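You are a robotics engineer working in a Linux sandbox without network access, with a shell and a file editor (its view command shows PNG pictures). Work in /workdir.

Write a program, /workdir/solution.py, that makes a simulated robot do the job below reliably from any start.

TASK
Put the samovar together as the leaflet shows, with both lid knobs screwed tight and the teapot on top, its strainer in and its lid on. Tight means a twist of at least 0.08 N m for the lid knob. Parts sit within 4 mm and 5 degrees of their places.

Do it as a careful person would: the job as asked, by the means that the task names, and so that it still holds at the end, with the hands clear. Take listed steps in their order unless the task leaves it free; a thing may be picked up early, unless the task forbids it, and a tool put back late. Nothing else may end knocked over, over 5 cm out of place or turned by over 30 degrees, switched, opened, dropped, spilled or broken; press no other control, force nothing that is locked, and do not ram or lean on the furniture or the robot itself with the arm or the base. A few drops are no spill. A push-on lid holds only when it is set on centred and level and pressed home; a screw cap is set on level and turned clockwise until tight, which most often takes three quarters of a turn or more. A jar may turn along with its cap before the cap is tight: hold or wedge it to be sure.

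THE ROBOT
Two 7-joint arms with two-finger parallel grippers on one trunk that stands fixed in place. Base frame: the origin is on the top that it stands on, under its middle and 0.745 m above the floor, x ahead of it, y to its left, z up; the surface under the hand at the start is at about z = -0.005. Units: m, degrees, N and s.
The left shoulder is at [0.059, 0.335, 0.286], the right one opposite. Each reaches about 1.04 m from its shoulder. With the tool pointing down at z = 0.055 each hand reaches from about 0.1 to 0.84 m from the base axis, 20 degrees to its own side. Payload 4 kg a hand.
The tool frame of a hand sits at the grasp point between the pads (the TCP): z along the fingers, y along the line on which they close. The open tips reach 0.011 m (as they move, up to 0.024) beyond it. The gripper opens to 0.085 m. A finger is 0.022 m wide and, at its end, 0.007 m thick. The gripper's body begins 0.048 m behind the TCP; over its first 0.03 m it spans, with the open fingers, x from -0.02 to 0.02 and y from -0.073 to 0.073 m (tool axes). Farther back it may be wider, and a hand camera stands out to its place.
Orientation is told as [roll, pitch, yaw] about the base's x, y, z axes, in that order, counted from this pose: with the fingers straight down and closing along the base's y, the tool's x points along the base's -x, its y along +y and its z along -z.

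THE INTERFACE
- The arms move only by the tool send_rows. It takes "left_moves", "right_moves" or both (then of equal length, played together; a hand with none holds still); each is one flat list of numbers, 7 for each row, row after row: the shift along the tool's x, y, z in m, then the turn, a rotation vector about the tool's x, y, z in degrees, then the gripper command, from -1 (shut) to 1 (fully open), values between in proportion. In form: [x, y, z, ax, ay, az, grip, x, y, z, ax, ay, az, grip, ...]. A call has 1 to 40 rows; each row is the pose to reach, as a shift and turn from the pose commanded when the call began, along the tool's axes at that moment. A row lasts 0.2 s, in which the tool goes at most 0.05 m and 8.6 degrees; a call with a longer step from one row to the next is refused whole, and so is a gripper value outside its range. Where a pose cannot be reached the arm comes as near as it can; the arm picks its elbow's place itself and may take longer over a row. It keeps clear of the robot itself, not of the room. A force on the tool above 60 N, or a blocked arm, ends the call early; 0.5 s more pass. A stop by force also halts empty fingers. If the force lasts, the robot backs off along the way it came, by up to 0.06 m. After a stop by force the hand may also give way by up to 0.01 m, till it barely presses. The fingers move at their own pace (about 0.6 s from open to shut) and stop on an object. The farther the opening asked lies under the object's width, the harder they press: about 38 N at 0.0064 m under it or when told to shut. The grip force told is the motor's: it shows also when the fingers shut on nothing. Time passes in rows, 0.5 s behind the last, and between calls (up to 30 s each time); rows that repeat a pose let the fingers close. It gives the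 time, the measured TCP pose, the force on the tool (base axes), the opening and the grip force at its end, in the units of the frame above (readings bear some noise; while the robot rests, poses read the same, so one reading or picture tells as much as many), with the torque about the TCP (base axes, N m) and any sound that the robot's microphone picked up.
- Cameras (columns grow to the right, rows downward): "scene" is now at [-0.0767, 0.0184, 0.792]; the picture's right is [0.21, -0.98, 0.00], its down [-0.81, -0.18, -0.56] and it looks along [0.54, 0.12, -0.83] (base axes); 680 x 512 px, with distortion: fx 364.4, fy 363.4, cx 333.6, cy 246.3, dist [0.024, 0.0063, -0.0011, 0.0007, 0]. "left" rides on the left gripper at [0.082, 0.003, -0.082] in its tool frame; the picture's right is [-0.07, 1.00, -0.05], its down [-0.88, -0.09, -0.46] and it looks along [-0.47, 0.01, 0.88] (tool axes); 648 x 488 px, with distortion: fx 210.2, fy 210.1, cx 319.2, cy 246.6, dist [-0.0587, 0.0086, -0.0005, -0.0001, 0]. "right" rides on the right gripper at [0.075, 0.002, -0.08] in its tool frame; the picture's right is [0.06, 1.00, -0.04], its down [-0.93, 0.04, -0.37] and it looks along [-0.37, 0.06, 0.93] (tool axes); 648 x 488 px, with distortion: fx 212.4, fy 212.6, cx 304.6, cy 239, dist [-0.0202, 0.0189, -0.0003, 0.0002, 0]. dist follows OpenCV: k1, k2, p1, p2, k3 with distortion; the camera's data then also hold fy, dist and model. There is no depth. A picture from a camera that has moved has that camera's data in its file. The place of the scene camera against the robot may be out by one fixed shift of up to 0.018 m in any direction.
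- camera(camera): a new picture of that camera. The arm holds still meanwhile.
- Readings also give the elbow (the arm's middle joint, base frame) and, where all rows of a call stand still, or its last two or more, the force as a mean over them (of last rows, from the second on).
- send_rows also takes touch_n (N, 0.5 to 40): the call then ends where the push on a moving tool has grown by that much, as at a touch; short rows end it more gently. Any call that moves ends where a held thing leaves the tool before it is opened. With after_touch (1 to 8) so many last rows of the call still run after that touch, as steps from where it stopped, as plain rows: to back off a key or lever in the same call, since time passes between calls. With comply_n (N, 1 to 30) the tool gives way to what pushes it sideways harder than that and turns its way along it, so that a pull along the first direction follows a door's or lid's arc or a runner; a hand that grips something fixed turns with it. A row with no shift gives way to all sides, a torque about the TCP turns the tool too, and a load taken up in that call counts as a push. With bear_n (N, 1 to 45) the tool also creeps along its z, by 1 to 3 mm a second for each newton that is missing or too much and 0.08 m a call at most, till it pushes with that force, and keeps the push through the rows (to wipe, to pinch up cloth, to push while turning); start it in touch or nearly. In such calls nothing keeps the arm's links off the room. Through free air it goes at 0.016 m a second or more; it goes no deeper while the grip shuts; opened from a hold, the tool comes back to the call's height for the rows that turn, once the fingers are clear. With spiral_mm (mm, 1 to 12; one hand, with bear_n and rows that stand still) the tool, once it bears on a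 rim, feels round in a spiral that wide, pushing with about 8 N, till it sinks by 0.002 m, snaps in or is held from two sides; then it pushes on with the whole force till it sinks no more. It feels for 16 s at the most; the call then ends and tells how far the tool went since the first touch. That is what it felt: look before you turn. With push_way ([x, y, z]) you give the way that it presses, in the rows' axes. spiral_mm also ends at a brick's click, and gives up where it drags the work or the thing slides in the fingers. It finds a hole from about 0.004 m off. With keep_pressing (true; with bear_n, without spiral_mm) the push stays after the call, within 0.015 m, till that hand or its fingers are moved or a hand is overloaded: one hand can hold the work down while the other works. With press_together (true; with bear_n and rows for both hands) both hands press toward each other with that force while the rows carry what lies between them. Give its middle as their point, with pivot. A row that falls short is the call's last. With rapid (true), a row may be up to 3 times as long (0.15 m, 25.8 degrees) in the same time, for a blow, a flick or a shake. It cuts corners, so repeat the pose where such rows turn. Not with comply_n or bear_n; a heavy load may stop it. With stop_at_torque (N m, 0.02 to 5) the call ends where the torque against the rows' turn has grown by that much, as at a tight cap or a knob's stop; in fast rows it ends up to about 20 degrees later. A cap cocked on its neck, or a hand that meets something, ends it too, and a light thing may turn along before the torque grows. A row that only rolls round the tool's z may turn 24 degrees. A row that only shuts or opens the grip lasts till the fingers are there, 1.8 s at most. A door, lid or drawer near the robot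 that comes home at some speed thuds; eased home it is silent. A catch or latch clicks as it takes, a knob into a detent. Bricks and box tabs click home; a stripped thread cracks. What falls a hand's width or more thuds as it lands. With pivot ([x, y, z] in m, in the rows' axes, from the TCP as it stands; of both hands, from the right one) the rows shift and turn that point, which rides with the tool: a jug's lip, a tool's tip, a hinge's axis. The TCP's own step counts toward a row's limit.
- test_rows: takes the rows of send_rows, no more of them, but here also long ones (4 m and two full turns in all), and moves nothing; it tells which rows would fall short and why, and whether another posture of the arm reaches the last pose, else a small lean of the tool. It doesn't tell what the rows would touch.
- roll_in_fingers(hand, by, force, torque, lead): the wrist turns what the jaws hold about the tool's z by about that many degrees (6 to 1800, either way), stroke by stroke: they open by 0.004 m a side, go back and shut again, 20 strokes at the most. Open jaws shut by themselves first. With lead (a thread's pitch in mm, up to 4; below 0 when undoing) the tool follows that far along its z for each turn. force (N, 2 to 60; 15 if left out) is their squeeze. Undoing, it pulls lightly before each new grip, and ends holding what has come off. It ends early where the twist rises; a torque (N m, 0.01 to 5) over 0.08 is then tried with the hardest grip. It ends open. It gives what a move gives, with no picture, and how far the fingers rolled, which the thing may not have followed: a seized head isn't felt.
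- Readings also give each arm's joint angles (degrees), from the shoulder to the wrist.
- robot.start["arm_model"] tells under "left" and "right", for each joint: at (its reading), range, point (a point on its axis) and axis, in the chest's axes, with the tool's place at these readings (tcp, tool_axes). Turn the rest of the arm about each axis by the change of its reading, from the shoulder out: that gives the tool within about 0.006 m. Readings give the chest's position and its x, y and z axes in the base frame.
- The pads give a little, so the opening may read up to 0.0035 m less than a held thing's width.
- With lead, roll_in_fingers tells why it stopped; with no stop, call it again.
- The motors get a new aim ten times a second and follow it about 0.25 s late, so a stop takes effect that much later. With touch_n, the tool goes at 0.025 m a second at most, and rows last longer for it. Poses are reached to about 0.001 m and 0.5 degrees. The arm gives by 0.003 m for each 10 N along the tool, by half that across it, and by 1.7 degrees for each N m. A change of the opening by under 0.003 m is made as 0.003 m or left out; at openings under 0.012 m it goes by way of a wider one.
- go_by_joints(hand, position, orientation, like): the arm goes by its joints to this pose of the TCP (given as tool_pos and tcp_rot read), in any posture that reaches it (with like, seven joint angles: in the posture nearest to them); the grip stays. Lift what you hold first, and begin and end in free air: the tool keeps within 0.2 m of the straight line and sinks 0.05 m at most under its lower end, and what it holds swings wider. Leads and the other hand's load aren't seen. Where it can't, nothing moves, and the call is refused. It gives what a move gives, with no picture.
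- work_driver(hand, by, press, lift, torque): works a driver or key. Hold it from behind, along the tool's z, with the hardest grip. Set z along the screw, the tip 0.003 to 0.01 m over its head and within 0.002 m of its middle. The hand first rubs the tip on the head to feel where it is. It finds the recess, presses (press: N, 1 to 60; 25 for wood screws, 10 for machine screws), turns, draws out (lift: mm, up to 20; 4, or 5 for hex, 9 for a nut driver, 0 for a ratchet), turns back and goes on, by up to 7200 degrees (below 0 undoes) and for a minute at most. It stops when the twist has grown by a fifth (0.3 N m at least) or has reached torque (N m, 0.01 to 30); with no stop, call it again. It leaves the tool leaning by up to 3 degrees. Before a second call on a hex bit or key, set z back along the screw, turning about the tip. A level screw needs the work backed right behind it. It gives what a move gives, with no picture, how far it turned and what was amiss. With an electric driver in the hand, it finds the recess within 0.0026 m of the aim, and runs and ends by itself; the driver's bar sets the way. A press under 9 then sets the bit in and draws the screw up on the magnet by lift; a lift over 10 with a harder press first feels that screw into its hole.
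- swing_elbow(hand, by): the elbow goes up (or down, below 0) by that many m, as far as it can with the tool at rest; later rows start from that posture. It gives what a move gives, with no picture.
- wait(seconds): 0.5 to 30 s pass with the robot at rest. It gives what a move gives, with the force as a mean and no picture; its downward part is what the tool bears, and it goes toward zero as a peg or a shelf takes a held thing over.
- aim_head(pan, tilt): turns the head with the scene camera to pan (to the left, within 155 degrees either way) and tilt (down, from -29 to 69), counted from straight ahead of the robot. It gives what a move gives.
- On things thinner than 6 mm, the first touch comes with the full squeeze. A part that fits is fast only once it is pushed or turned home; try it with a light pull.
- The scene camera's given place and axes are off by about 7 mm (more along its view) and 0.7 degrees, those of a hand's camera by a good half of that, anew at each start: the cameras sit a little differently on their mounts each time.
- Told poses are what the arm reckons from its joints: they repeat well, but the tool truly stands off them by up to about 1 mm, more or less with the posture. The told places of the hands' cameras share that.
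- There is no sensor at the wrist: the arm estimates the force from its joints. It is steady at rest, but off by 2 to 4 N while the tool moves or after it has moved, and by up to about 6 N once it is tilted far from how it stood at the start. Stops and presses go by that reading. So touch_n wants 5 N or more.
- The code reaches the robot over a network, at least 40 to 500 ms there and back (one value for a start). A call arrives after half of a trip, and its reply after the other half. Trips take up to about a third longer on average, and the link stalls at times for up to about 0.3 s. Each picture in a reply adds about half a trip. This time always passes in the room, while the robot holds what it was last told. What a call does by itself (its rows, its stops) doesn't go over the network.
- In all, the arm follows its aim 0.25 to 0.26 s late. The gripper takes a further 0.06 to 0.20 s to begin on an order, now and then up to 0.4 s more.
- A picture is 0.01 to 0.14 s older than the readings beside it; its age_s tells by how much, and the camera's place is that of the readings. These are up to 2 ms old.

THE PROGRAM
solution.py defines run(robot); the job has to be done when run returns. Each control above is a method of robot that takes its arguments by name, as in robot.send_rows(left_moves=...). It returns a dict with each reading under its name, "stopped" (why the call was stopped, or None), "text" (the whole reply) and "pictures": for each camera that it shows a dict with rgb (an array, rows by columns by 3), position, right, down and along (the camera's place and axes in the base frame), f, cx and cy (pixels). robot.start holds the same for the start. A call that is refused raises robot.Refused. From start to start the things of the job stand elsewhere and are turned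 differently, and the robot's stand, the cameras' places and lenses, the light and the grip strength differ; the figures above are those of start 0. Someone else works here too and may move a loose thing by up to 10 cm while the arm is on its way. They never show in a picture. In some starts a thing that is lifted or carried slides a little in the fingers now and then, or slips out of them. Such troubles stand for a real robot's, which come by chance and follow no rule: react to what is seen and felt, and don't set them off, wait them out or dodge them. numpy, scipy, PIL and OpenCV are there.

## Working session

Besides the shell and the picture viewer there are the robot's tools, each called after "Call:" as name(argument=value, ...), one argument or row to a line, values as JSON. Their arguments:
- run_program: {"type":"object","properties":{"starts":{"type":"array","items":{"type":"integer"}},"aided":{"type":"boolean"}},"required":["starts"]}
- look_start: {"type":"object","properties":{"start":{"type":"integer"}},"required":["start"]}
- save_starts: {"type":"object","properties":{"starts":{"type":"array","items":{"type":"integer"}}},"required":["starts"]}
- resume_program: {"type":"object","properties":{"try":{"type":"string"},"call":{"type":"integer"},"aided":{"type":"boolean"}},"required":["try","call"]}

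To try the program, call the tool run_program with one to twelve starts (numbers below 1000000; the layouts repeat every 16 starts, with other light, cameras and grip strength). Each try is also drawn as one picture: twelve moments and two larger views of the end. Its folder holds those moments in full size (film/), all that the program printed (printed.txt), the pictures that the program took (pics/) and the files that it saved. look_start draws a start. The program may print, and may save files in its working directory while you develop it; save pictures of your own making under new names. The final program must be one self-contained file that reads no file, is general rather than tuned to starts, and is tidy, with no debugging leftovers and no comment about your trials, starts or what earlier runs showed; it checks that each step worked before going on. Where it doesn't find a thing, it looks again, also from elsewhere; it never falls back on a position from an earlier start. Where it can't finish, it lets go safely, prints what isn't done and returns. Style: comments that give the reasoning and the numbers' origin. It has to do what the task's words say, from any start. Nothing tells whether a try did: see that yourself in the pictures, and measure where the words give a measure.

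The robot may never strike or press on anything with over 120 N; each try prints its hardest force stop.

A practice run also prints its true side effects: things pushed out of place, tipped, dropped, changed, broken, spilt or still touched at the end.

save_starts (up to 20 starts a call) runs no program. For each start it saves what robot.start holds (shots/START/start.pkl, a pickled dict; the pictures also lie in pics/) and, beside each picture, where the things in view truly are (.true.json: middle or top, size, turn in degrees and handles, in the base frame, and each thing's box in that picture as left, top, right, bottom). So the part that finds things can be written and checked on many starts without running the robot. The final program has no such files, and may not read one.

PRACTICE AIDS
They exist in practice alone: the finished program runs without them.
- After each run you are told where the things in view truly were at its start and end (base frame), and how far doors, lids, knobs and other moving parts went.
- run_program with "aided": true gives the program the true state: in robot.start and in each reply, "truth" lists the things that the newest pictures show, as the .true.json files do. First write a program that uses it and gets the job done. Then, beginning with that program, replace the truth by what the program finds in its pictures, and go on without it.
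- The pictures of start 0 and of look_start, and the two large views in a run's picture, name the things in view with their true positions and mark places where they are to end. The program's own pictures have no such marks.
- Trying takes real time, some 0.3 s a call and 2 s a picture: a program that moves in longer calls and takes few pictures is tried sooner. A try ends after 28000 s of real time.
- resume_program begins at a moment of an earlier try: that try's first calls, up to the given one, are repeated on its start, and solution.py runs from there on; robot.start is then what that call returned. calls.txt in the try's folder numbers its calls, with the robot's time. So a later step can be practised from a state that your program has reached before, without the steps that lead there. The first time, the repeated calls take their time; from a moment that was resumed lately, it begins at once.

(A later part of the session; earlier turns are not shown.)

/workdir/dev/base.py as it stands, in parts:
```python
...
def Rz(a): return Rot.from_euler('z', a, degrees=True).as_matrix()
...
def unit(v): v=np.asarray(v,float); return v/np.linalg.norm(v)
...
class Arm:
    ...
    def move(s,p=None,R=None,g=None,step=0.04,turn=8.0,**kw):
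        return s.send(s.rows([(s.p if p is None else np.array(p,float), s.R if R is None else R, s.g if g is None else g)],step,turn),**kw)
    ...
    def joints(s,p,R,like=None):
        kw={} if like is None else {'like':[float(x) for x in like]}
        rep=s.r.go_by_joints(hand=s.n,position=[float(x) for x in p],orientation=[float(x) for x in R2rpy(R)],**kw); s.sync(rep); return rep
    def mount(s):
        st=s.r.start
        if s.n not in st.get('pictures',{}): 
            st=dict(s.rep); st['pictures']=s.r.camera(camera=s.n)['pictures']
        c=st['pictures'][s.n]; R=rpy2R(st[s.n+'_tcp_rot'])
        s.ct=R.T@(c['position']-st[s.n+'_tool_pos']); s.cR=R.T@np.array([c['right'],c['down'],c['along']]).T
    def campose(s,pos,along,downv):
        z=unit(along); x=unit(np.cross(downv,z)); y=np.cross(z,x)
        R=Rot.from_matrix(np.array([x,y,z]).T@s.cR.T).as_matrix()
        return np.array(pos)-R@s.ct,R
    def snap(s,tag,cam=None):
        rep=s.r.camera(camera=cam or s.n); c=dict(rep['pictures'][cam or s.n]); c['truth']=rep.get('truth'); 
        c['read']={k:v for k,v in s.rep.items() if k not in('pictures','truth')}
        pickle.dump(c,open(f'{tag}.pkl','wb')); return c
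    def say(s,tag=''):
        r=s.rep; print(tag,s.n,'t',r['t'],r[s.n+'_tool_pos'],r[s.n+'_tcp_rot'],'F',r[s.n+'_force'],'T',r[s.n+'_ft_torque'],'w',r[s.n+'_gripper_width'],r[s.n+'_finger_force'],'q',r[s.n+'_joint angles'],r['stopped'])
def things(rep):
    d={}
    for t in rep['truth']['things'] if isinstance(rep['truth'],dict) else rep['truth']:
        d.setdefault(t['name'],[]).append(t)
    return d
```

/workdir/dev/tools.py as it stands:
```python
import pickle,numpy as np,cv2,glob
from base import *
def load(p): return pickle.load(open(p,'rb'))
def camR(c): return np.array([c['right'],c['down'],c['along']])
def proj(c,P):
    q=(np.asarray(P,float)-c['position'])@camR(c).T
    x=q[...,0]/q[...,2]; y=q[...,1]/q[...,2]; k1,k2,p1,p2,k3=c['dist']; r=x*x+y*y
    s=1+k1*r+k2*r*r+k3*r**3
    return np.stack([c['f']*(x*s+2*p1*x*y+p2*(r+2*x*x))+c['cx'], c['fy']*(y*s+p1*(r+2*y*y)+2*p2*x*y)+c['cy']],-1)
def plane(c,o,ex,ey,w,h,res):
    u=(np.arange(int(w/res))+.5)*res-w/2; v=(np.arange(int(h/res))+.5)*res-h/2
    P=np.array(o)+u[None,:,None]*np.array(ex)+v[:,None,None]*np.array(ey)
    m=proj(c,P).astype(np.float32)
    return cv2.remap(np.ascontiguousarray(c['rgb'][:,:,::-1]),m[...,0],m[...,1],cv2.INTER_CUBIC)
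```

View /workdir/tmp/a.png

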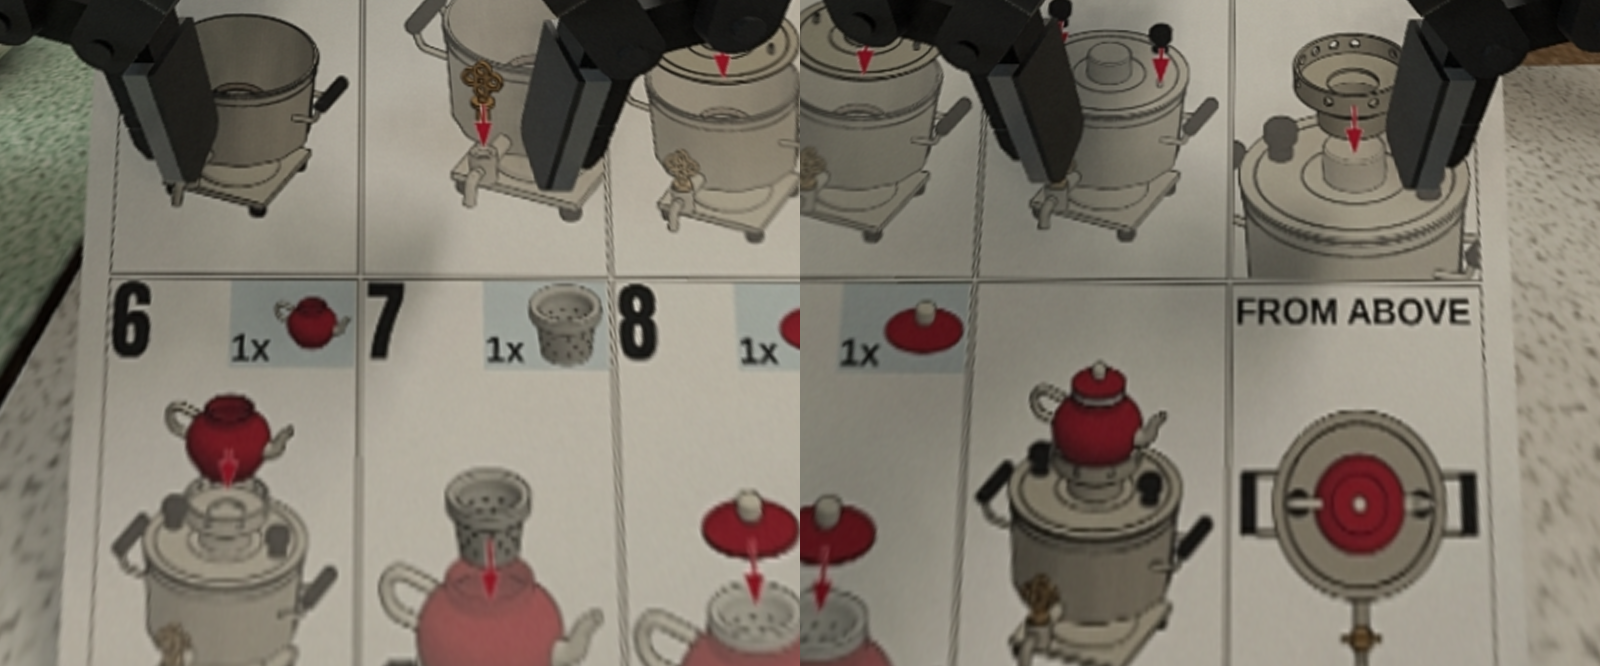

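View /workdir/runs/003_start2/film.png

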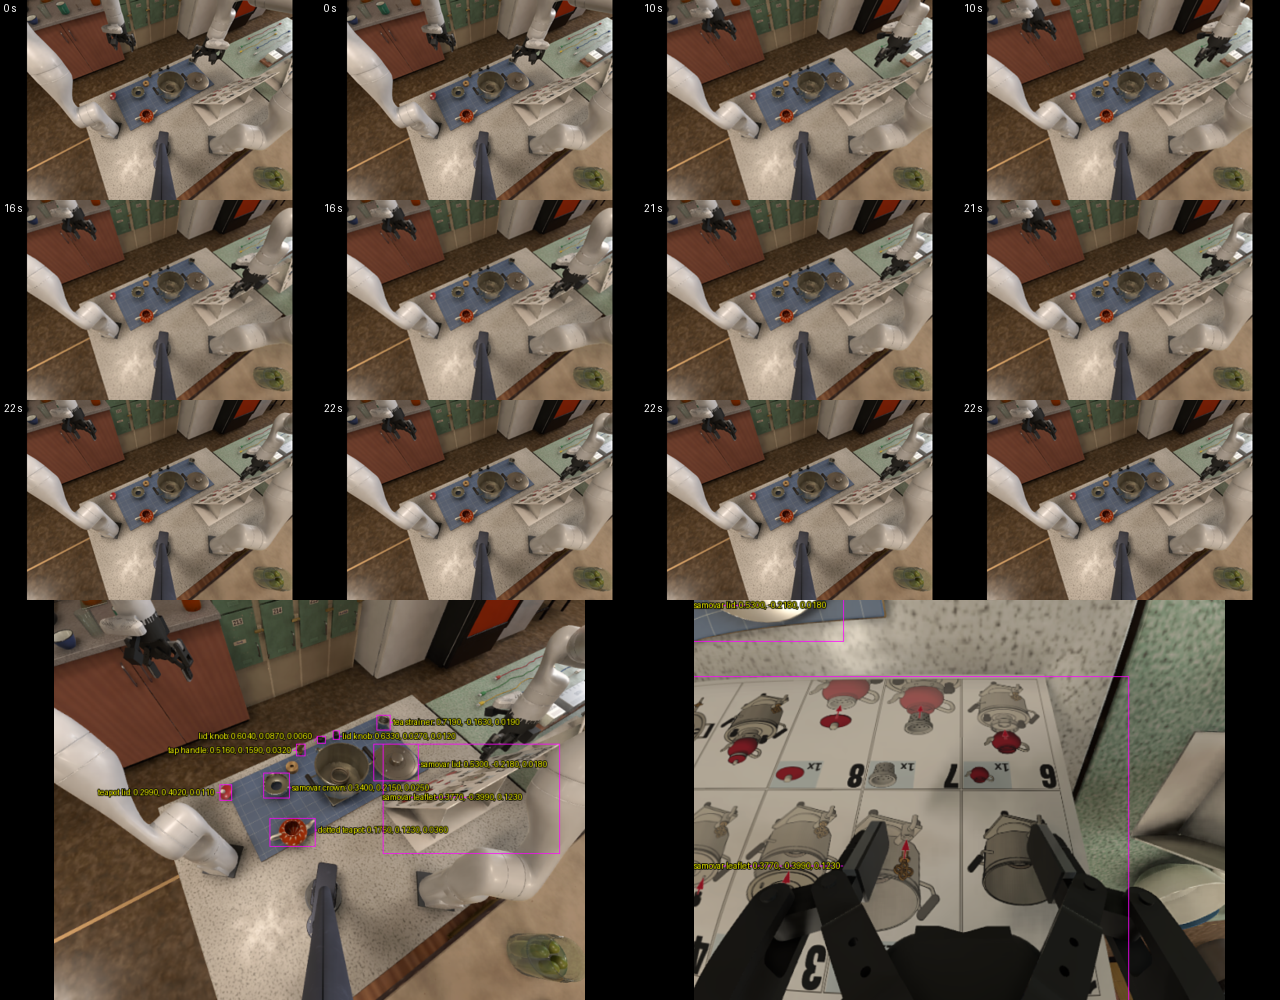

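```bash
cd /workdir && cat > dev/e2.py <<'EOF'
def run(robot):
    T=things(robot.start)
    L=Arm(robot,'left'); R=Arm(robot,'right'); L.mount(); R.mount()
    R.move([0.35,-0.4,0.45])
    b=T['samovar body'][0]; byaw=b['yaw']; bc=np.array(b['centre'])
    def view(tag,tgt,az,el,d,flip=False):
        v=Rz(az)@np.array([np.cos(np.radians(el)),0,np.sin(np.radians(el))])
        dn=Rz(az)@np.array([np.sin(np.radians(el)),0,-np.cos(np.radians(el))])
        p,Rr=L.campose(np.array(tgt)+v*d,-v,-dn if flip else dn)
        return tag,p,Rr
    def do(vs):
        L.move([L.p[0],L.p[1],0.28]); L.move([vs[0][1][0],vs[0][1][1],0.28],vs[0][2])
        for tag,p,Rr in vs:
            L.move(p,Rr); L.say(tag); L.snap(tag)
    f=byaw-90
    for n,tag in [('tap handle','tap'),('lid knob','knob'),('tea strainer','str'),('samovar crown','crown'),('wooden block','block'),('teapot lid','tlid'),('dotted teapot','pot'),('samovar lid','lid')]:
        for i,t in enumerate(T[n]):
            c=np.array(t['centre'])
            if np.hypot(c[0]-0.06,c[1]-0.33)>0.73: continue
            d=0.15 if tag not in('pot','lid') else 0.2
            if tag=='lid': do([view('lid_top',c,f+90,90,0.3,True)]); continue
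            do([view(f'{tag}{i}_top',c,f+180,90,d+0.02)])
    do([view('body_top',bc+[0,0,0.08],f+180,90,0.25)])
    tapc=bc+Rz(f)@[0.12,0,0]
    do([view('cock_top',tapc,f+180,90,0.2)])
    # side views from beyond the table's edge
    first=True
    for n,tag in [('samovar body','body'),('lid knob','knob'),('tap handle','tap'),('samovar crown','crown'),('tea strainer','str'),('teapot lid','tlid')]:
        for i,t in enumerate(T[n]):
            c=np.array(t['centre'])
            if c[1]<0.08 and tag!='body': continue
            if tag=='body': c=tapc
            vs=[view(f'{tag}{i}_side',c,f+30,35,0.25,True),view(f'{tag}{i}_side2',c,f+30,15,0.22,True)]
            if first:
                L.move([L.p[0],L.p[1],0.35])
                try: L.joints([vs[0][1][0],vs[0][1][1],0.35],vs[0][2])
                except robot.Refused as e: print(tag,e); continue
                first=False
            do(vs)
EOF
cat dev/base.py dev/e2.py > solution.py
```

```text
(no output)
```

Call:
run_program(
  starts=[12,1],
  aided=true,
)

```text
start 12: the program ran to its end; ended at 89 s after 69 calls; force stops 0; side effects: none; picture: runs/004_start12/film.png
truly, at the start (base frame, m): tap handle middle [0.411, 0.274, 0.041], turned -112.0 degrees; samovar lid middle [0.572, -0.154, 0.027], turned 114.0 degrees; samovar crown middle [0.319, 0.223, 0.034], turned -81.0 degrees; dotted teapot middle [0.193, 0.08, 0.045], turned 155.0 degrees; tea strainer middle [0.307, 0.351, 0.028], turned -7.0 degrees; teapot lid middle [0.728, -0.057, 0.023], turned 72.0 degrees; lid knob middle [0.54, 0.105, 0.021], turned 149.0 degrees; lid knob middle [0.744, -0.243, 0.012], turned 91.0 degrees; samovar body middle [0.42, 0.008, 0.089], turned 137.0 degrees; blue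 board middle [0.436, 0.026, 0.004], turned 137.0 degrees; wooden block middle [0.432, 0.174, 0.019], turned -133.0 degrees
truly, at the end (base frame, m): tap handle middle [0.411, 0.274, 0.041], turned -112.0 degrees; samovar lid middle [0.572, -0.154, 0.027], turned 114.0 degrees; samovar crown middle [0.319, 0.223, 0.034], turned -81.0 degrees; dotted teapot middle [0.193, 0.08, 0.045], turned 155.0 degrees; tea strainer middle [0.307, 0.351, 0.028], turned -7.0 degrees; teapot lid middle [0.728, -0.057, 0.023], turned 72.0 degrees; lid knob middle [0.54, 0.105, 0.021], turned 149.0 degrees; lid knob middle [0.744, -0.243, 0.012], turned 91.0 degrees; wooden block middle [0.432, 0.174, 0.019], turned -133.0 degrees; samovar leaflet middle [0.399, -0.378, 0.132], turned 126.0 degrees; blue board middle [0.436, 0.026, 0.004], turned 137.0 degrees
ped None aim [ 0.3838 -0.0178  0.3099] at [0.2953, 0.2155, 0.2294]
body_top left t 34.4 [0.2953, 0.2155, 0.2294] [-0.6, 23.5, -126.3] F [-0.4, 0.8, -0.2] T [-0.16, -0.03, 0.01] w 0.0853 0.1 q [175.4, -62.3, 61.4, 126.0, 48.8, 117.4, 175.5] None
left stopped None aim [0.2953 0.2155 0.28  ] at [0.294, 0.2151, 0.2335]
left stopped None aim [0.4656 0.07   0.28  ] at [0.2951, 0.2144, 0.233]
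left stopped None aim [0.4656 0.07   0.1799] at [0.2963, 0.2136, 0.2322]
cock_top left t 37.8 [0.2963, 0.2136, 0.2322] [0.2, 23.5, -126.0] F [-0.5, 1.2, -0.1] T [-0.19, -0.04, -0.08] w 0.0853 0.0 q [175.4, -62.0, 61.0, 125.9, 49.0, 117.6, 175.5] None
left stopped None aim [0.2963 0.2136 0.35  ] at [0.2954, 0.2135, 0.2354]
body0_side left t 57.6 [0.513, 0.1857, 0.2047] [-0.9, -30.7, -105.7] F [1.9, -0.4, -1.1] T [-0.05, 0.31, -0.15] w 0.0853 0.1 q [141.8, -49.7, 114.0, 89.6, 14.8, 65.7, -97.6] None
body0_side2 left t 59.4 [0.5142, 0.1909, 0.1599] [0.5, -51.0, -106.5] F [2.3, 0.8, -0.3] T [-0.19, 0.15, -0.31] w 0.0853 0.0 q [134.1, -67.4, 111.0, 89.8, 10.7, 63.0, -85.9] None
knob0_side left t 64.6 [0.5511, 0.1942, 0.1368] [-0.9, -31.1, -105.8] F [0.2, 0.3, -1.3] T [-0.13, 0.15, 0.07] w 0.0853 0.0 q [145.1, -58.9, 117.7, 85.2, 20.8, 63.1, -95.8] None
knob0_side2 left t 66.5 [0.5526, 0.2001, 0.0914] [0.4, -50.8, -106.6] F [1.2, -0.3, -0.9] T [-0.25, 0.12, -0.15] w 0.0853 0.0 q [137.7, -76.3, 113.7, 81.4, 16.4, 64.4, -83.3] None
tap0_side left t 72.7 [0.4225, 0.3638, 0.157] [-0.9, -30.8, -105.7] F [1.0, 0.4, -1.5] T [-0.08, 0.04, 0.09] w 0.0853 0.0 q [112.8, -54.0, 108.1, 103.5, 23.0, 67.8, -84.5] None
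tap0_side2 left t 74.5 [0.4235, 0.3685, 0.1108] [0.5, -50.9, -106.7] F [2.0, -1.0, -0.2] T [-0.03, 0.37, -0.5] w 0.0853 0.1 q [110.5, -72.7, 111.2, 95.5, 19.8, 73.8, -74.3] None
crown0_side left t 79.8 [0.3301, 0.3125, 0.1502] [-1.0, -31.0, -105.8] F [1.4, -0.1, -0.2] T [0.02, 0.15, -0.15] w 0.0853 0.2 q [106.0, -47.2, 104.3, 123.4, 19.6, 54.9, -87.1] None
crown0_side2 left t 81.6 [0.3317, 0.3183, 0.1046] [0.4, -50.9, -106.6] F [1.5, 0.7, -1.3] T [-0.1, 0.26, -0.15] w 0.0853 0.1 q [103.8, -68.9, 111.9, 116.9, 20.2, 59.6, -76.3] None
str0_side left t 87.1 [0.3184, 0.4407, 0.1434] [-0.9, -30.8, -105.7] F [0.3, -0.6, -1.0] T [-0.13, 0.11, 0.16] w 0.0853 0.0 q [92.1, -55.9, 102.7, 113.5, 28.6, 71.2, -77.8] None
str0_side2 left t 88.9 [0.3193, 0.4461, 0.0976] [0.4, -50.9, -106.5] F [0.8, 0.1, -0.5] T [0.08, 0.08, -0.13] w 0.0853 0.0 q [93.4, -73.9, 110.3, 102.4, 26.0, 80.0, -68.5] None

start 1: the program ran to its end; ended at 95 s after 69 calls; force stops 0; side effects: none; picture: runs/004_start1/film.png
truly, at the start (base frame, m): tap handle middle [0.472, 0.164, 0.037], turned 127.0 degrees; samovar lid middle [0.673, -0.271, 0.023], turned 28.0 degrees; samovar crown middle [0.364, 0.186, 0.03], turned 39.0 degrees; dotted teapot middle [0.157, 0.07, 0.041], turned -39.0 degrees; tea strainer middle [0.793, -0.129, 0.024], turned -155.0 degrees; teapot lid middle [0.193, 0.224, 0.019], turned -59.0 degrees; lid knob middle [0.6, 0.012, 0.017], turned 59.0 degrees; lid knob middle [0.519, 0.113, 0.017], turned 87.0 degrees; samovar body middle [0.43, -0.04, 0.085], turned 140.0 degrees; blue board middle [0.445, -0.022, 0.0], turned 140.0 degrees; samovar leaflet middle [0.41, -0.475, 0.128], turned 147.0 degrees; wooden block middle [0.431, 0.126,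 0.015], turned -130.0 degrees
truly, at the end (base frame, m): tap handle middle [0.472, 0.164, 0.037], turned 127.0 degrees; samovar lid middle [0.673, -0.271, 0.023], turned 28.0 degrees; samovar crown middle [0.364, 0.186, 0.03], turned 39.0 degrees; dotted teapot middle [0.157, 0.07, 0.041], turned -39.0 degrees; tea strainer middle [0.793, -0.129, 0.024], turned -155.0 degrees; teapot lid middle [0.193, 0.224, 0.019], turned -59.0 degrees; lid knob middle [0.6, 0.012, 0.017], turned 59.0 degrees; lid knob middle [0.519, 0.113, 0.017], turned 87.0 degrees; wooden block middle [0.431, 0.126, 0.015], turned -130.0 degrees; samovar leaflet middle [0.41, -0.475, 0.128], turned 147.0 degrees; blue board middle [0.445, -0.022, 0.0], turned 140.0 degrees; samovar body middle [0.43, -0.04, 0.085], turned 140.0 degrees; gherkin middle [0.065, -0.599, 0.165], turned -50.0 degrees
 53.2, 96.6, 159.5] None
left stopped None aim [ 0.3988 -0.0704  0.28  ] at [0.1953, 0.0122, 0.28]
left stopped None aim [ 0.3988 -0.0704  0.3072] at [0.1972, 0.0119, 0.2793]
body_top left t 39.1 [0.1972, 0.0119, 0.2793] [-0.3, 22.3, -131.5] F [-0.7, 0.1, 0.3] T [0.07, -0.11, -0.13] w 0.0851 0.1 q [35.8, 55.2, -99.8, 94.6, 52.5, 117.6, 175.7] None
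left stopped None aim [0.4759 0.0216 0.28  ] at [0.1989, 0.0126, 0.2798]
left stopped None aim [0.4759 0.0216 0.1772] at [0.2029, 0.0135, 0.276]
cock_top left t 42.5 [0.2029, 0.0135, 0.276] [0.1, 22.2, -131.0] F [0.6, 0.0, 1.3] T [-0.22, 0.18, 0.05] w 0.0851 0.0 q [34.8, 55.5, -99.9, 95.3, 53.1, 117.2, 175.8] None
left stopped None aim [0.2029 0.0135 0.35  ] at [0.2021, 0.0136, 0.2784]
body0_side left t 60.7 [0.5187, 0.1419, 0.2023] [1.3, -32.5, -101.6] F [2.1, -0.1, 0.2] T [-0.03, 0.47, -0.42] w 0.0851 0.1 q [16.1, 33.3, 20.9, 92.4, -46.1, 71.4, -55.0] None
body0_side2 left t 62.6 [0.5193, 0.1473, 0.1558] [2.3, -52.8, -102.2] F [1.7, -2.0, -0.6] T [-0.15, 0.36, -0.58] w 0.0851 0.0 q [0.9, 45.5, 12.8, 94.8, -59.9, 78.0, -34.8] None
knob1_side left t 67.6 [0.5312, 0.203, 0.1335] [1.5, -32.7, -101.7] F [2.4, -0.6, -0.4] T [0.16, 0.44, -0.35] w 0.0851 0.0 q [6.4, 40.3, 17.5, 94.0, -46.8, 67.4, -43.9] None
knob1_side2 left t 69.4 [0.5312, 0.2079, 0.0877] [2.4, -52.6, -102.3] F [3.2, -1.0, 0.6] T [0.13, 0.34, -0.7] w 0.0851 0.0 q [-7.8, 54.5, 9.3, 90.3, -56.1, 76.6, -28.8] None
tap0_side left t 76.1 [0.4839, 0.2544, 0.1539] [1.4, -32.7, -101.8] F [1.9, 0.3, -1.3] T [-0.18, 0.62, -0.24] w 0.0851 0.1 q [-1.4, 34.3, 14.8, 101.0, -41.6, 67.6, -39.9] None
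tap0_side2 left t 78.1 [0.4845, 0.2593, 0.1082] [2.3, -52.5, -102.4] F [1.8, -1.1, -0.2] T [-0.1, 0.47, -0.47] w 0.0851 0.1 q [-14.4, 49.8, 9.4, 96.9, -50.8, 77.8, -24.2] None
crown0_side left t 84.9 [0.3757, 0.2753, 0.1469] [1.2, -32.5, -101.4] F [2.0, -0.8, 0.1] T [0.2, 0.59, -0.44] w 0.0851 0.0 q [-8.8, 25.4, 12.0, 120.3, -39.1, 59.5, -30.7] None
crown0_side2 left t 86.7 [0.3767, 0.2805, 0.1002] [2.3, -52.9, -102.1] F [3.0, -1.1, -0.6] T [-0.11, 0.68, -0.63] w 0.0851 0.1 q [-22.9, 45.3, 8.4, 115.1, -46.9, 70.4, -11.0] None
tlid0_side left t 92.5 [0.2052, 0.3139, 0.135] [1.1, -33.0, -101.5] F [2.0, -0.9, 0.9] T [0.11, 0.33, -0.35] w 0.0851 0.1 q [-27.7, 16.6, 16.6, 143.6, -29.7, 52.8, -9.1] None
tlid0_side2 left t 94.3 [0.2056, 0.3188, 0.0892] [2.2, -52.7, -102.2] F [3.4, -1.7, 1.1] T [0.03, 0.53, -0.88] w 0.0851 0.1 q [-41.3, 43.9, 13.7, 135.5, -34.3, 59.0, 10.5] None
```

```bash
cd /workdir && grep -E "_top" runs/004_start1/printed.txt runs/004_start12/printed.txt | cut -c1-110; cat >> dev/tools.py <<'EOF'
def sheet(ims,path,cols=3,labels=None):
    h=max(i.shape[0] for i in ims); w=max(i.shape[1] for i in ims)
    rows=(len(ims)+cols-1)//cols; S=np.zeros((rows*h,cols*w,3),np.uint8)
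    for k,i in enumerate(ims):
        if i.ndim==2: i=cv2.cvtColor(i,cv2.COLOR_GRAY2BGR)
        i=np.ascontiguousarray(i).copy()
        if labels: cv2.putText(i,str(labels[k]),(4,14),0,0.45,(0,255,255),1)
        S[k//cols*h:k//cols*h+i.shape[0],k%cols*w:k%cols*w+i.shape[1]]=i
    cv2.imwrite(path,S)
def sideview(c,ctr,w,h,res,grid=0.01):
    d=np.array(ctr)-c['position']; d[2]=0; d=unit(d); ex=np.cross(d,[0,0,1.])
    im=plane(c,ctr,ex,[0,0,-1],w,h,res); return ticks(im,res,grid)
def ticks(im,res,grid=0.01):
    H,W=im.shape[:2]; s=grid/res
    for i in range(-30,31):
        for j in range(-30,31):
            x,y=int(W/2+i*s),int(H/2+j*s)
            if 0<=x<W and 0<=y<H: cv2.circle(im,(x,y),2 if i==j==0 else 1,(0,255,0),-1)
    return im
EOF
cd dev && python3 -c "
from tools import *
A='../runs/004_start12/';B='../runs/004_start1/'
L=[(A+'knob0_side2',[0.54,0.105,0.021],.06),(B+'knob1_side2',[0.519,0.113,0.017],.06),(B+'tap0_side2',[0.472,0.164,0.037],.08),(A+'tap0_side2',[0.411,0.274,0.041],.08),(A+'crown0_side2',[0.319,0.223,0.034],.12),(A+'str0_side2',[0.307,0.351,0.028],.08),(B+'tlid0_side2',[0.193,0.224,0.019],.08),(A+'body0_side2',[0.502,0.096,0.06],.12),(A+'body0_side',[0.502,0.096,0.06],.12)]
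sheet([sideview(load(f+'.pkl'),c,w,w,w/520) for f,c,w in L],'../tmp/a.png',3,[l[0][8:] for l in L])
"
```

```text
runs/004_start1/printed.txt:tap0_top left t 9.5 [0.4057, 0.1462, 0.2673] [6.6, 16.9, -91.8] F [0.8, 0.1, 0.9] 
runs/004_start1/printed.txt:knob0_top left t 12.9 [0.4064, 0.1425, 0.269] [7.2, 16.8, -92.1] F [-0.7, 0.3, 1.8
runs/004_start1/printed.txt:knob1_top left t 16.3 [0.4056, 0.1399, 0.2671] [7.2, 16.8, -92.6] F [0.3, 0.8, 1.0
runs/004_start1/printed.txt:crown0_top left t 20.5 [0.333, 0.1552, 0.1007] [0.6, 22.4, -129.5] F [1.7, 0.5, 1.
runs/004_start1/printed.txt:block0_top left t 23.9 [0.3328, 0.1532, 0.116] [0.9, 22.6, -129.2] F [-0.2, 0.9, 1
runs/004_start1/printed.txt:tlid0_top left t 29.2 [0.1616, 0.1945, 0.0823] [-0.4, 22.4, -131.5] F [0.0, 1.4, 1
runs/004_start1/printed.txt:pot0_top left t 34.8 [0.1252, 0.0404, 0.1534] [-0.3, 22.4, -131.5] F [1.1, 0.9, 2.
runs/004_start1/printed.txt:body_top left t 39.1 [0.1972, 0.0119, 0.2793] [-0.3, 22.3, -131.5] F [-0.7, 0.1, 0
runs/004_start1/printed.txt:cock_top left t 42.5 [0.2029, 0.0135, 0.276] [0.1, 22.2, -131.0] F [0.6, 0.0, 1.3]
runs/004_start12/printed.txt:tap0_top left t 9.5 [0.3592, 0.2668, 0.2581] [4.9, 19.9, -95.7] F [-0.1, 1.4, -0.
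runs/004_start12/printed.txt:knob0_top left t 12.8 [0.3633, 0.256, 0.2522] [4.9, 19.8, -97.1] F [0.3, 0.2, -0.
runs/004_start12/printed.txt:str0_top left t 17.0 [0.2953, 0.306, 0.1377] [-0.7, 23.7, -124.9] F [0.2, 2.1, -0
runs/004_start12/printed.txt:crown0_top left t 20.8 [0.2887, 0.2392, 0.124] [-2.4, 24.3, -131.5] F [0.1, 1.4, 
runs/004_start12/printed.txt:block0_top left t 24.5 [0.2938, 0.2337, 0.2069] [-1.9, 24.3, -131.1] F [-0.2, 1.7
runs/004_start12/printed.txt:pot0_top left t 27.8 [0.288, 0.231, 0.2112] [-1.3, 24.1, -130.4] F [0.9, 1.3, 0.7
runs/004_start12/printed.txt:lid_top left t 31.2 [0.2956, 0.2181, 0.2253] [-0.7, 23.5, -126.8] F [0.2, 1.4, -0
runs/004_start12/printed.txt:body_top left t 34.4 [0.2953, 0.2155, 0.2294] [-0.6, 23.5, -126.3] F [-0.4, 0.8, 
runs/004_start12/printed.txt:cock_top left t 37.8 [0.2963, 0.2136, 0.2322] [0.2, 23.5, -126.0] F [-0.5, 1.2, -
```

View /workdir/tmp/a.png

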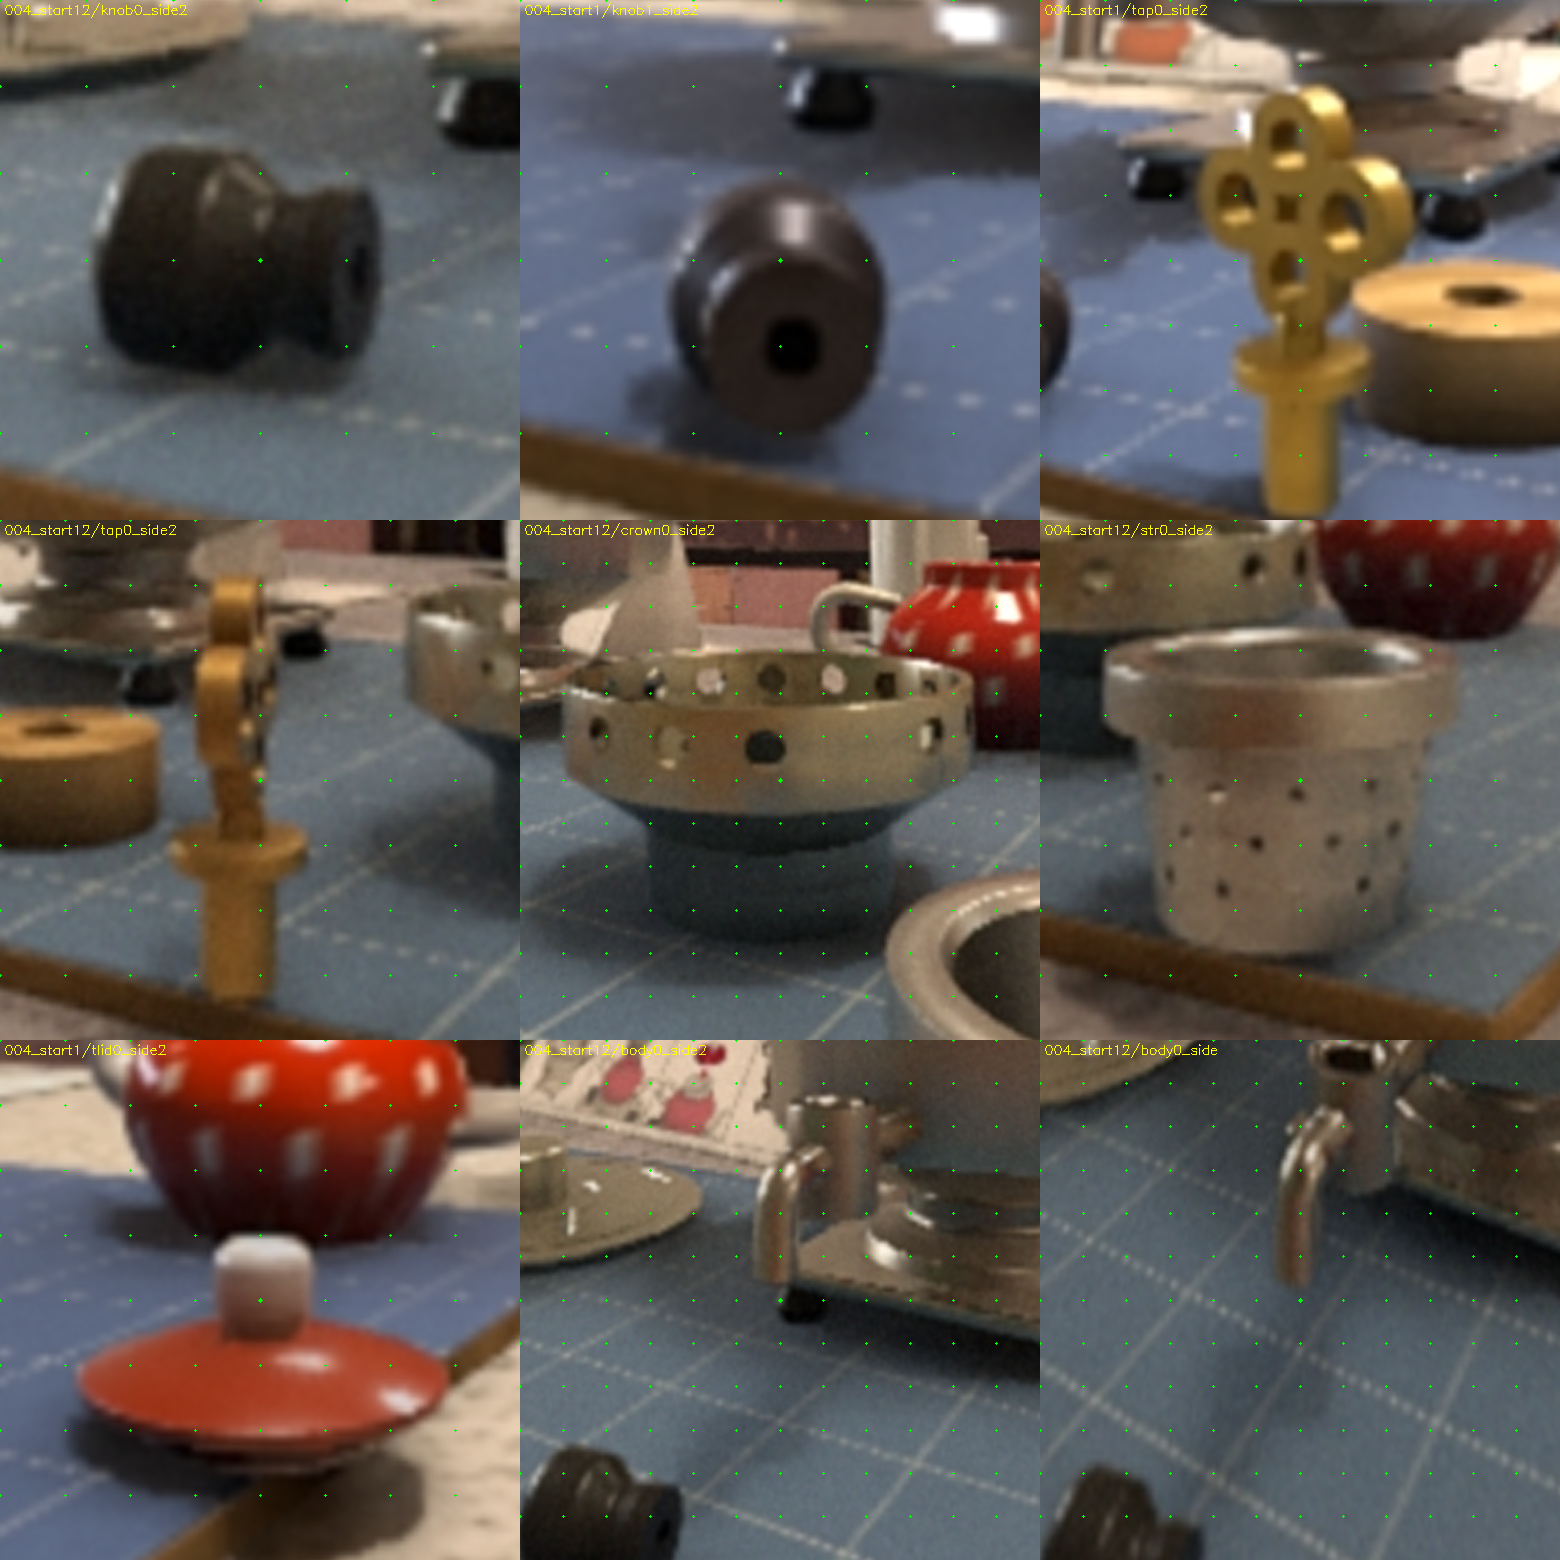

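Call:
save_starts(
  starts=[16,17,18,19,20,21,22,23,24,25,26,27,28,29,30,31,32,34,43,1007],
)

```text
shots/16: start.pkl, pics/000_scene.true.json, pics/000_right.true.json, pics/000_left.true.json
shots/17: start.pkl, pics/000_scene.true.json, pics/000_right.true.json, pics/000_left.true.json
shots/18: start.pkl, pics/000_scene.true.json, pics/000_right.true.json, pics/000_left.true.json
shots/19: start.pkl, pics/000_scene.true.json, pics/000_right.true.json, pics/000_left.true.json
shots/20: start.pkl, pics/000_scene.true.json, pics/000_right.true.json, pics/000_left.true.json
shots/21: start.pkl, pics/000_scene.true.json, pics/000_right.true.json, pics/000_left.true.json
shots/22: start.pkl, pics/000_scene.true.json, pics/000_right.true.json, pics/000_left.true.json
shots/23: start.pkl, pics/000_scene.true.json, pics/000_right.true.json, pics/000_left.true.json
shots/24: start.pkl, pics/000_scene.true.json, pics/000_right.true.json, pics/000_left.true.json
shots/25: start.pkl, pics/000_scene.true.json, pics/000_right.true.json, pics/000_left.true.json
shots/26: start.pkl, pics/000_scene.true.json, pics/000_right.true.json, pics/000_left.true.json
shots/27: start.pkl, pics/000_scene.true.json, pics/000_right.true.json, pics/000_left.true.json
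shots/28: start.pkl, pics/000_scene.true.json, pics/000_right.true.json, pics/000_left.true.json
shots/29: start.pkl, pics/000_scene.true.json, pics/000_right.true.json, pics/000_left.true.json
shots/30: start.pkl, pics/000_scene.true.json, pics/000_right.true.json, pics/000_left.true.json
shots/31: start.pkl, pics/000_scene.true.json, pics/000_right.true.json, pics/000_left.true.json
shots/32: start.pkl, pics/000_scene.true.json, pics/000_right.true.json, pics/000_left.true.json
shots/34: start.pkl, pics/000_scene.true.json, pics/000_right.true.json, pics/000_left.true.json
shots/43: start.pkl, pics/000_scene.true.json, pics/000_right.true.json, pics/000_left.true.json
shots/1007: start.pkl, pics/000_scene.true.json, pics/000_right.true.json, pics/000_left.true.json
```

```bash
cd /workdir && cat >> dev/tools.py <<'EOF'
import json
def truth(s):
    th={}
    for c in ['scene','left','right']:
        for t in json.load(open(f'/workdir/shots/{s}/pics/000_{c}.true.json'))['things']:
            th[(t['name'],tuple(t['centre']))]=t
    d={}
    for k in sorted(th): d.setdefault(k[0],[]).append(th[k])
    return d
EOF
cd dev; python3 -c "
from tools import *
for s in [0,16,32,2,18,34,11,27,43,15,31,1007]:
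    T=truth(s); print(s,' | '.join(f\"{n.split()[-1]} {t['centre']} {t['yaw']:.0f} {t['tilt']}\" for n in T for t in T[n] if n not in ('blue board','wooden block','samovar leaflet','dotted teapot','samovar crown')))
"
```

```text
0 knob [0.678, -0.006, 0.016] 121 90 | knob [0.722, -0.064, 0.016] -151 90 | body [0.432, -0.006, 0.084] 138 0 | lid [0.594, -0.205, 0.022] -84 0 | handle [0.54, 0.147, 0.036] -46 0 | strainer [0.752, -0.142, 0.023] -84 0 | lid [0.172, 0.331, 0.009] 66 0
16 knob [0.678, -0.006, 0.016] 121 90 | knob [0.722, -0.064, 0.016] -151 90 | body [0.432, -0.006, 0.084] 138 0 | lid [0.594, -0.205, 0.022] -84 0 | handle [0.54, 0.147, 0.036] -46 0 | strainer [0.752, -0.142, 0.023] -84 0 | lid [0.172, 0.331, 0.009] 66 0
32 knob [0.678, -0.006, 0.016] 121 90 | knob [0.722, -0.064, 0.016] -151 90 | body [0.432, -0.006, 0.084] 138 0 | lid [0.594, -0.205, 0.022] -84 0 | handle [0.54, 0.147, 0.036] -46 0 | strainer [0.752, -0.142, 0.023] -84 0 | lid [0.172, 0.331, 0.009] 66 0
2 knob [0.604, 0.087, 0.006] 74 109 | knob [0.633, 0.027, 0.012] 8 90 | body [0.407, 0.017, 0.08] 129 0 | lid [0.53, -0.218, 0.018] -35 0 | handle [0.516, 0.159, 0.032] -39 0 | strainer [0.719, -0.163, 0.019] 169 0 | lid [0.299, 0.402, 0.011] 174 29
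18 knob [0.604, 0.087, 0.006] 74 109 | knob [0.633, 0.027, 0.012] 8 90 | body [0.407, 0.017, 0.08] 129 0 | lid [0.53, -0.218, 0.018] -35 0 | handle [0.516, 0.159, 0.032] -39 0 | strainer [0.719, -0.163, 0.019] 169 0 | lid [0.299, 0.402, 0.011] 174 29
34 knob [0.604, 0.087, 0.006] 74 109 | knob [0.633, 0.027, 0.012] 8 90 | body [0.407, 0.017, 0.08] 129 0 | lid [0.53, -0.218, 0.018] -35 0 | handle [0.516, 0.159, 0.032] -39 0 | strainer [0.719, -0.163, 0.019] 169 0 | lid [0.299, 0.402, 0.011] 174 29
11 knob [0.664, 0.053, 0.012] 16 180 | knob [0.704, -0.077, 0.019] 103 90 | body [0.425, -0.014, 0.086] 138 0 | lid [0.6, -0.2, 0.024] 57 0 | handle [0.525, 0.119, 0.038] -172 0 | strainer [0.755, -0.141, 0.026] -130 0 | lid [0.279, 0.331, 0.021] 46 0
27 knob [0.664, 0.053, 0.012] 16 180 | knob [0.704, -0.077, 0.019] 103 90 | body [0.425, -0.014, 0.086] 138 0 | lid [0.6, -0.2, 0.024] 57 0 | handle [0.525, 0.119, 0.038] -172 0 | strainer [0.755, -0.141, 0.026] -130 0 | lid [0.279, 0.331, 0.021] 46 0
43 knob [0.664, 0.053, 0.012] 16 180 | knob [0.704, -0.077, 0.019] 103 90 | body [0.425, -0.014, 0.086] 138 0 | lid [0.6, -0.2, 0.024] 57 0 | handle [0.525, 0.119, 0.038] -172 0 | strainer [0.755, -0.141, 0.026] -130 0 | lid [0.279, 0.331, 0.021] 46 0
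15 knob [0.575, 0.049, 0.019] -127 90 | knob [0.63, -0.069, 0.019] -136 90 | body [0.414, -0.052, 0.087] 140 0 | lid [0.56, -0.231, 0.025] 162 0 | handle [0.528, 0.117, 0.03] -104 0 | strainer [0.722, -0.101, 0.026] -73 0 | lid [0.242, 0.277, 0.021] -30 0
31 knob [0.575, 0.049, 0.019] -127 90 | knob [0.63, -0.069, 0.019] -136 90 | body [0.414, -0.052, 0.087] 140 0 | lid [0.56, -0.231, 0.025] 162 0 | handle [0.528, 0.117, 0.03] -104 0 | strainer [0.722, -0.101, 0.026] -73 0 | lid [0.242, 0.277, 0.021] -30 0
1007 knob [0.575, 0.049, 0.019] -127 90 | knob [0.63, -0.069, 0.019] -136 90 | body [0.414, -0.052, 0.087] 140 0 | lid [0.56, -0.231, 0.025] 162 0 | handle [0.528, 0.117, 0.03] -104 0 | strainer [0.722, -0.101, 0.026] -73 0 | lid [0.242, 0.277, 0.021] -30 0
```

```bash
cd /workdir && mkdir -p src && cat > dev/kin_test.py <<'EOF'
from tools import *
d=load('../shots/0/start.pkl')
def fk(m,q):
    R=np.eye(3); t=np.zeros(3); pts=[]; ax=[]
    for a,p,q0,qi in zip(m['axis'],m['point'],m['at'],q):
        p=np.array(p); pts.append(R@p+t); ax.append(R@unit(a))
        Ri=Rot.from_rotvec(unit(a)*np.radians(qi-q0)).as_matrix()
        t=t+R@(p-Ri@p); R=R@Ri
    return R@m['tcp']+t, R@np.array(m['tool_axes']).T, np.array(pts), np.array(ax)
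for h in ['left','right']:
    p,R,pts,ax=fk(d['arm_model'][h],np.zeros(7)); print(h,p,R,np.hstack([pts,ax]),sep='\n')
for s in range(16):
    T=truth(s); b=T['blue board'][0]; Rb=Rz(b['yaw']); o=f'{s:2d} '
    for n in ['samovar body','samovar leaflet','samovar lid','samovar crown','dotted teapot','tap handle','lid knob','tea strainer','teapot lid']:
        for t in T.get(n,[]):
            q=Rb.T@(np.array(t['centre'])-b['centre']); o+=f"{n.split()[-1][:4]} {q[0]*1000:4.0f},{q[1]*1000:4.0f} "
    print(o)
EOF
cd dev && python3 kin_test.py
```

```text
left
[0.0602 0.3287 1.0447]
[[-1.      0.0002  0.0001]
 [-0.0002 -1.      0.    ]
 [ 0.0001  0.      1.    ]]
[[ 0.06    0.33   -0.1283  0.      0.     -1.    ]
 [ 0.06    0.3354 -0.     -0.      1.      0.    ]
 [ 0.06    0.3418  0.2104  0.0001  0.      1.    ]
 [ 0.06    0.3354  0.4208 -0.0001  1.     -0.    ]
 [ 0.06    0.329   0.6293  0.      0.      1.    ]
 [ 0.0601  0.3288  0.7352 -0.0002  1.     -0.    ]
 [ 0.0602  0.3287  0.9026  0.0001  0.      1.    ]]
right
[ 0.0599 -0.3287  1.0447]
[[-1.     -0.0001 -0.0001]
 [ 0.0001 -1.     -0.    ]
 [-0.0001 -0.      1.    ]]
[[ 0.06   -0.33   -0.1283  0.      0.      1.    ]
 [ 0.06   -0.3354  0.      0.0001  1.      0.    ]
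 [ 0.0599 -0.3418  0.2104 -0.     -0.     -1.    ]
 [ 0.06   -0.3354  0.4208  0.0002  1.      0.    ]
 [ 0.06   -0.329   0.6293  0.0001 -0.     -1.    ]
 [ 0.06   -0.3288  0.7352  0.0001  1.     -0.    ]
 [ 0.06   -0.3287  0.9026  0.0001  0.     -1.    ]]
 0 body   -0,  24 leaf -311, 312 lid -254,  64 crow  194, -78 teap  283,  69 hand   22,-162 knob -183,-141 knob -254,-127 stra -329, -89 lid  419, -52 
 1 body   -0,  23 leaf -264, 370 lid -335,  44 crow  196,-107 teap  280, 115 hand   99,-160 knob   30,-151 knob  -97,-126 stra -335,-142 lid  351, -26 
 2 body    0,  24 leaf -304, 309 lid -260,  77 crow  196, -48 teap  229, 138 hand   42,-150 knob  -69,-173 knob -134,-158 stra -336,-105 lid  367,-134 
 3 body   -0,  24 leaf -245, 312 lid -285,  26 crow  217, -65 teap  208,  88 hand  -27,-127 knob -177,-163 knob -328,-134 stra -165,  11 lid  421, -26 
 4 body    0,  24 lid -255,  67 crow  216,-117 teap  266, 105 hand  -46,-132 knob   -9,-132 knob -341, -83 stra  335,-104 lid -175,-112 
 5 body    1,  24 lid -236,  29 crow  224, -98 teap  241,  86 hand   84,-134 knob   33,-200 knob  -45,-140 stra  326,  77 lid -310,-144 
 6 body   -1,  24 leaf -293, 331 lid -345,  56 crow  236,-111 teap  223,  71 hand -111,-130 knob -188,  28 knob -159, -72 stra -309,-153 lid  358,  38 
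 7 body   -0,  24 lid -259,  73 crow  193, -64 teap  260,  67 hand   76,-155 knob -122,-113 knob -263,-146 stra  328,-123 lid -334,-129 
 8 body   -0,  24 lid -238,  68 crow  244, -62 teap  239, 105 hand  281,-175 knob   49,-127 knob   -8,-147 stra -328,-151 lid  399, -10 
 9 body   -1,  24 lid -328,  54 crow  218, -99 teap  242,  77 hand -142,-148 knob  -22,-157 knob -342,-146 stra  357, -45 lid -267,-149 
10 body    1,  24 leaf -277, 313 lid -240,  19 crow  198,-155 teap  273,  75 hand   18,-156 knob  -89,-152 knob -276,-127 stra -307, -90 lid  342, -36 
11 body    1,  23 lid -254,  44 crow  222,-158 teap  240,  60 hand   15,-142 knob -132,-186 knob -249,-117 stra -330,-103 lid  340,-135 
12 body   -1,  24 lid -222,  39 crow  220, -64 teap  215, 126 hand  187,-164 knob  -22,-129 knob -409, -13 stra  316,-150 lid -270,-138 
13 body    0,  24 lid -228,  35 crow  244,-126 teap  264, 105 hand -146,-149 knob -206,-135 knob -334, -99 stra   38,-132 lid  353,-121 
14 body    0,  24 leaf -331, 310 lid -241,  76 crow  227, -13 teap  239, 112 hand -103,-145 knob   42,-136 knob  -62,-142 stra -340,-101 lid  352, -61 
15 body   -1,  24 leaf -282, 295 lid -228,  67 crow  200,-126 teap  278, 108 hand   21,-179 knob  -59,-157 knob -177,-102 stra -268,-136 lid  343,-117 
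```

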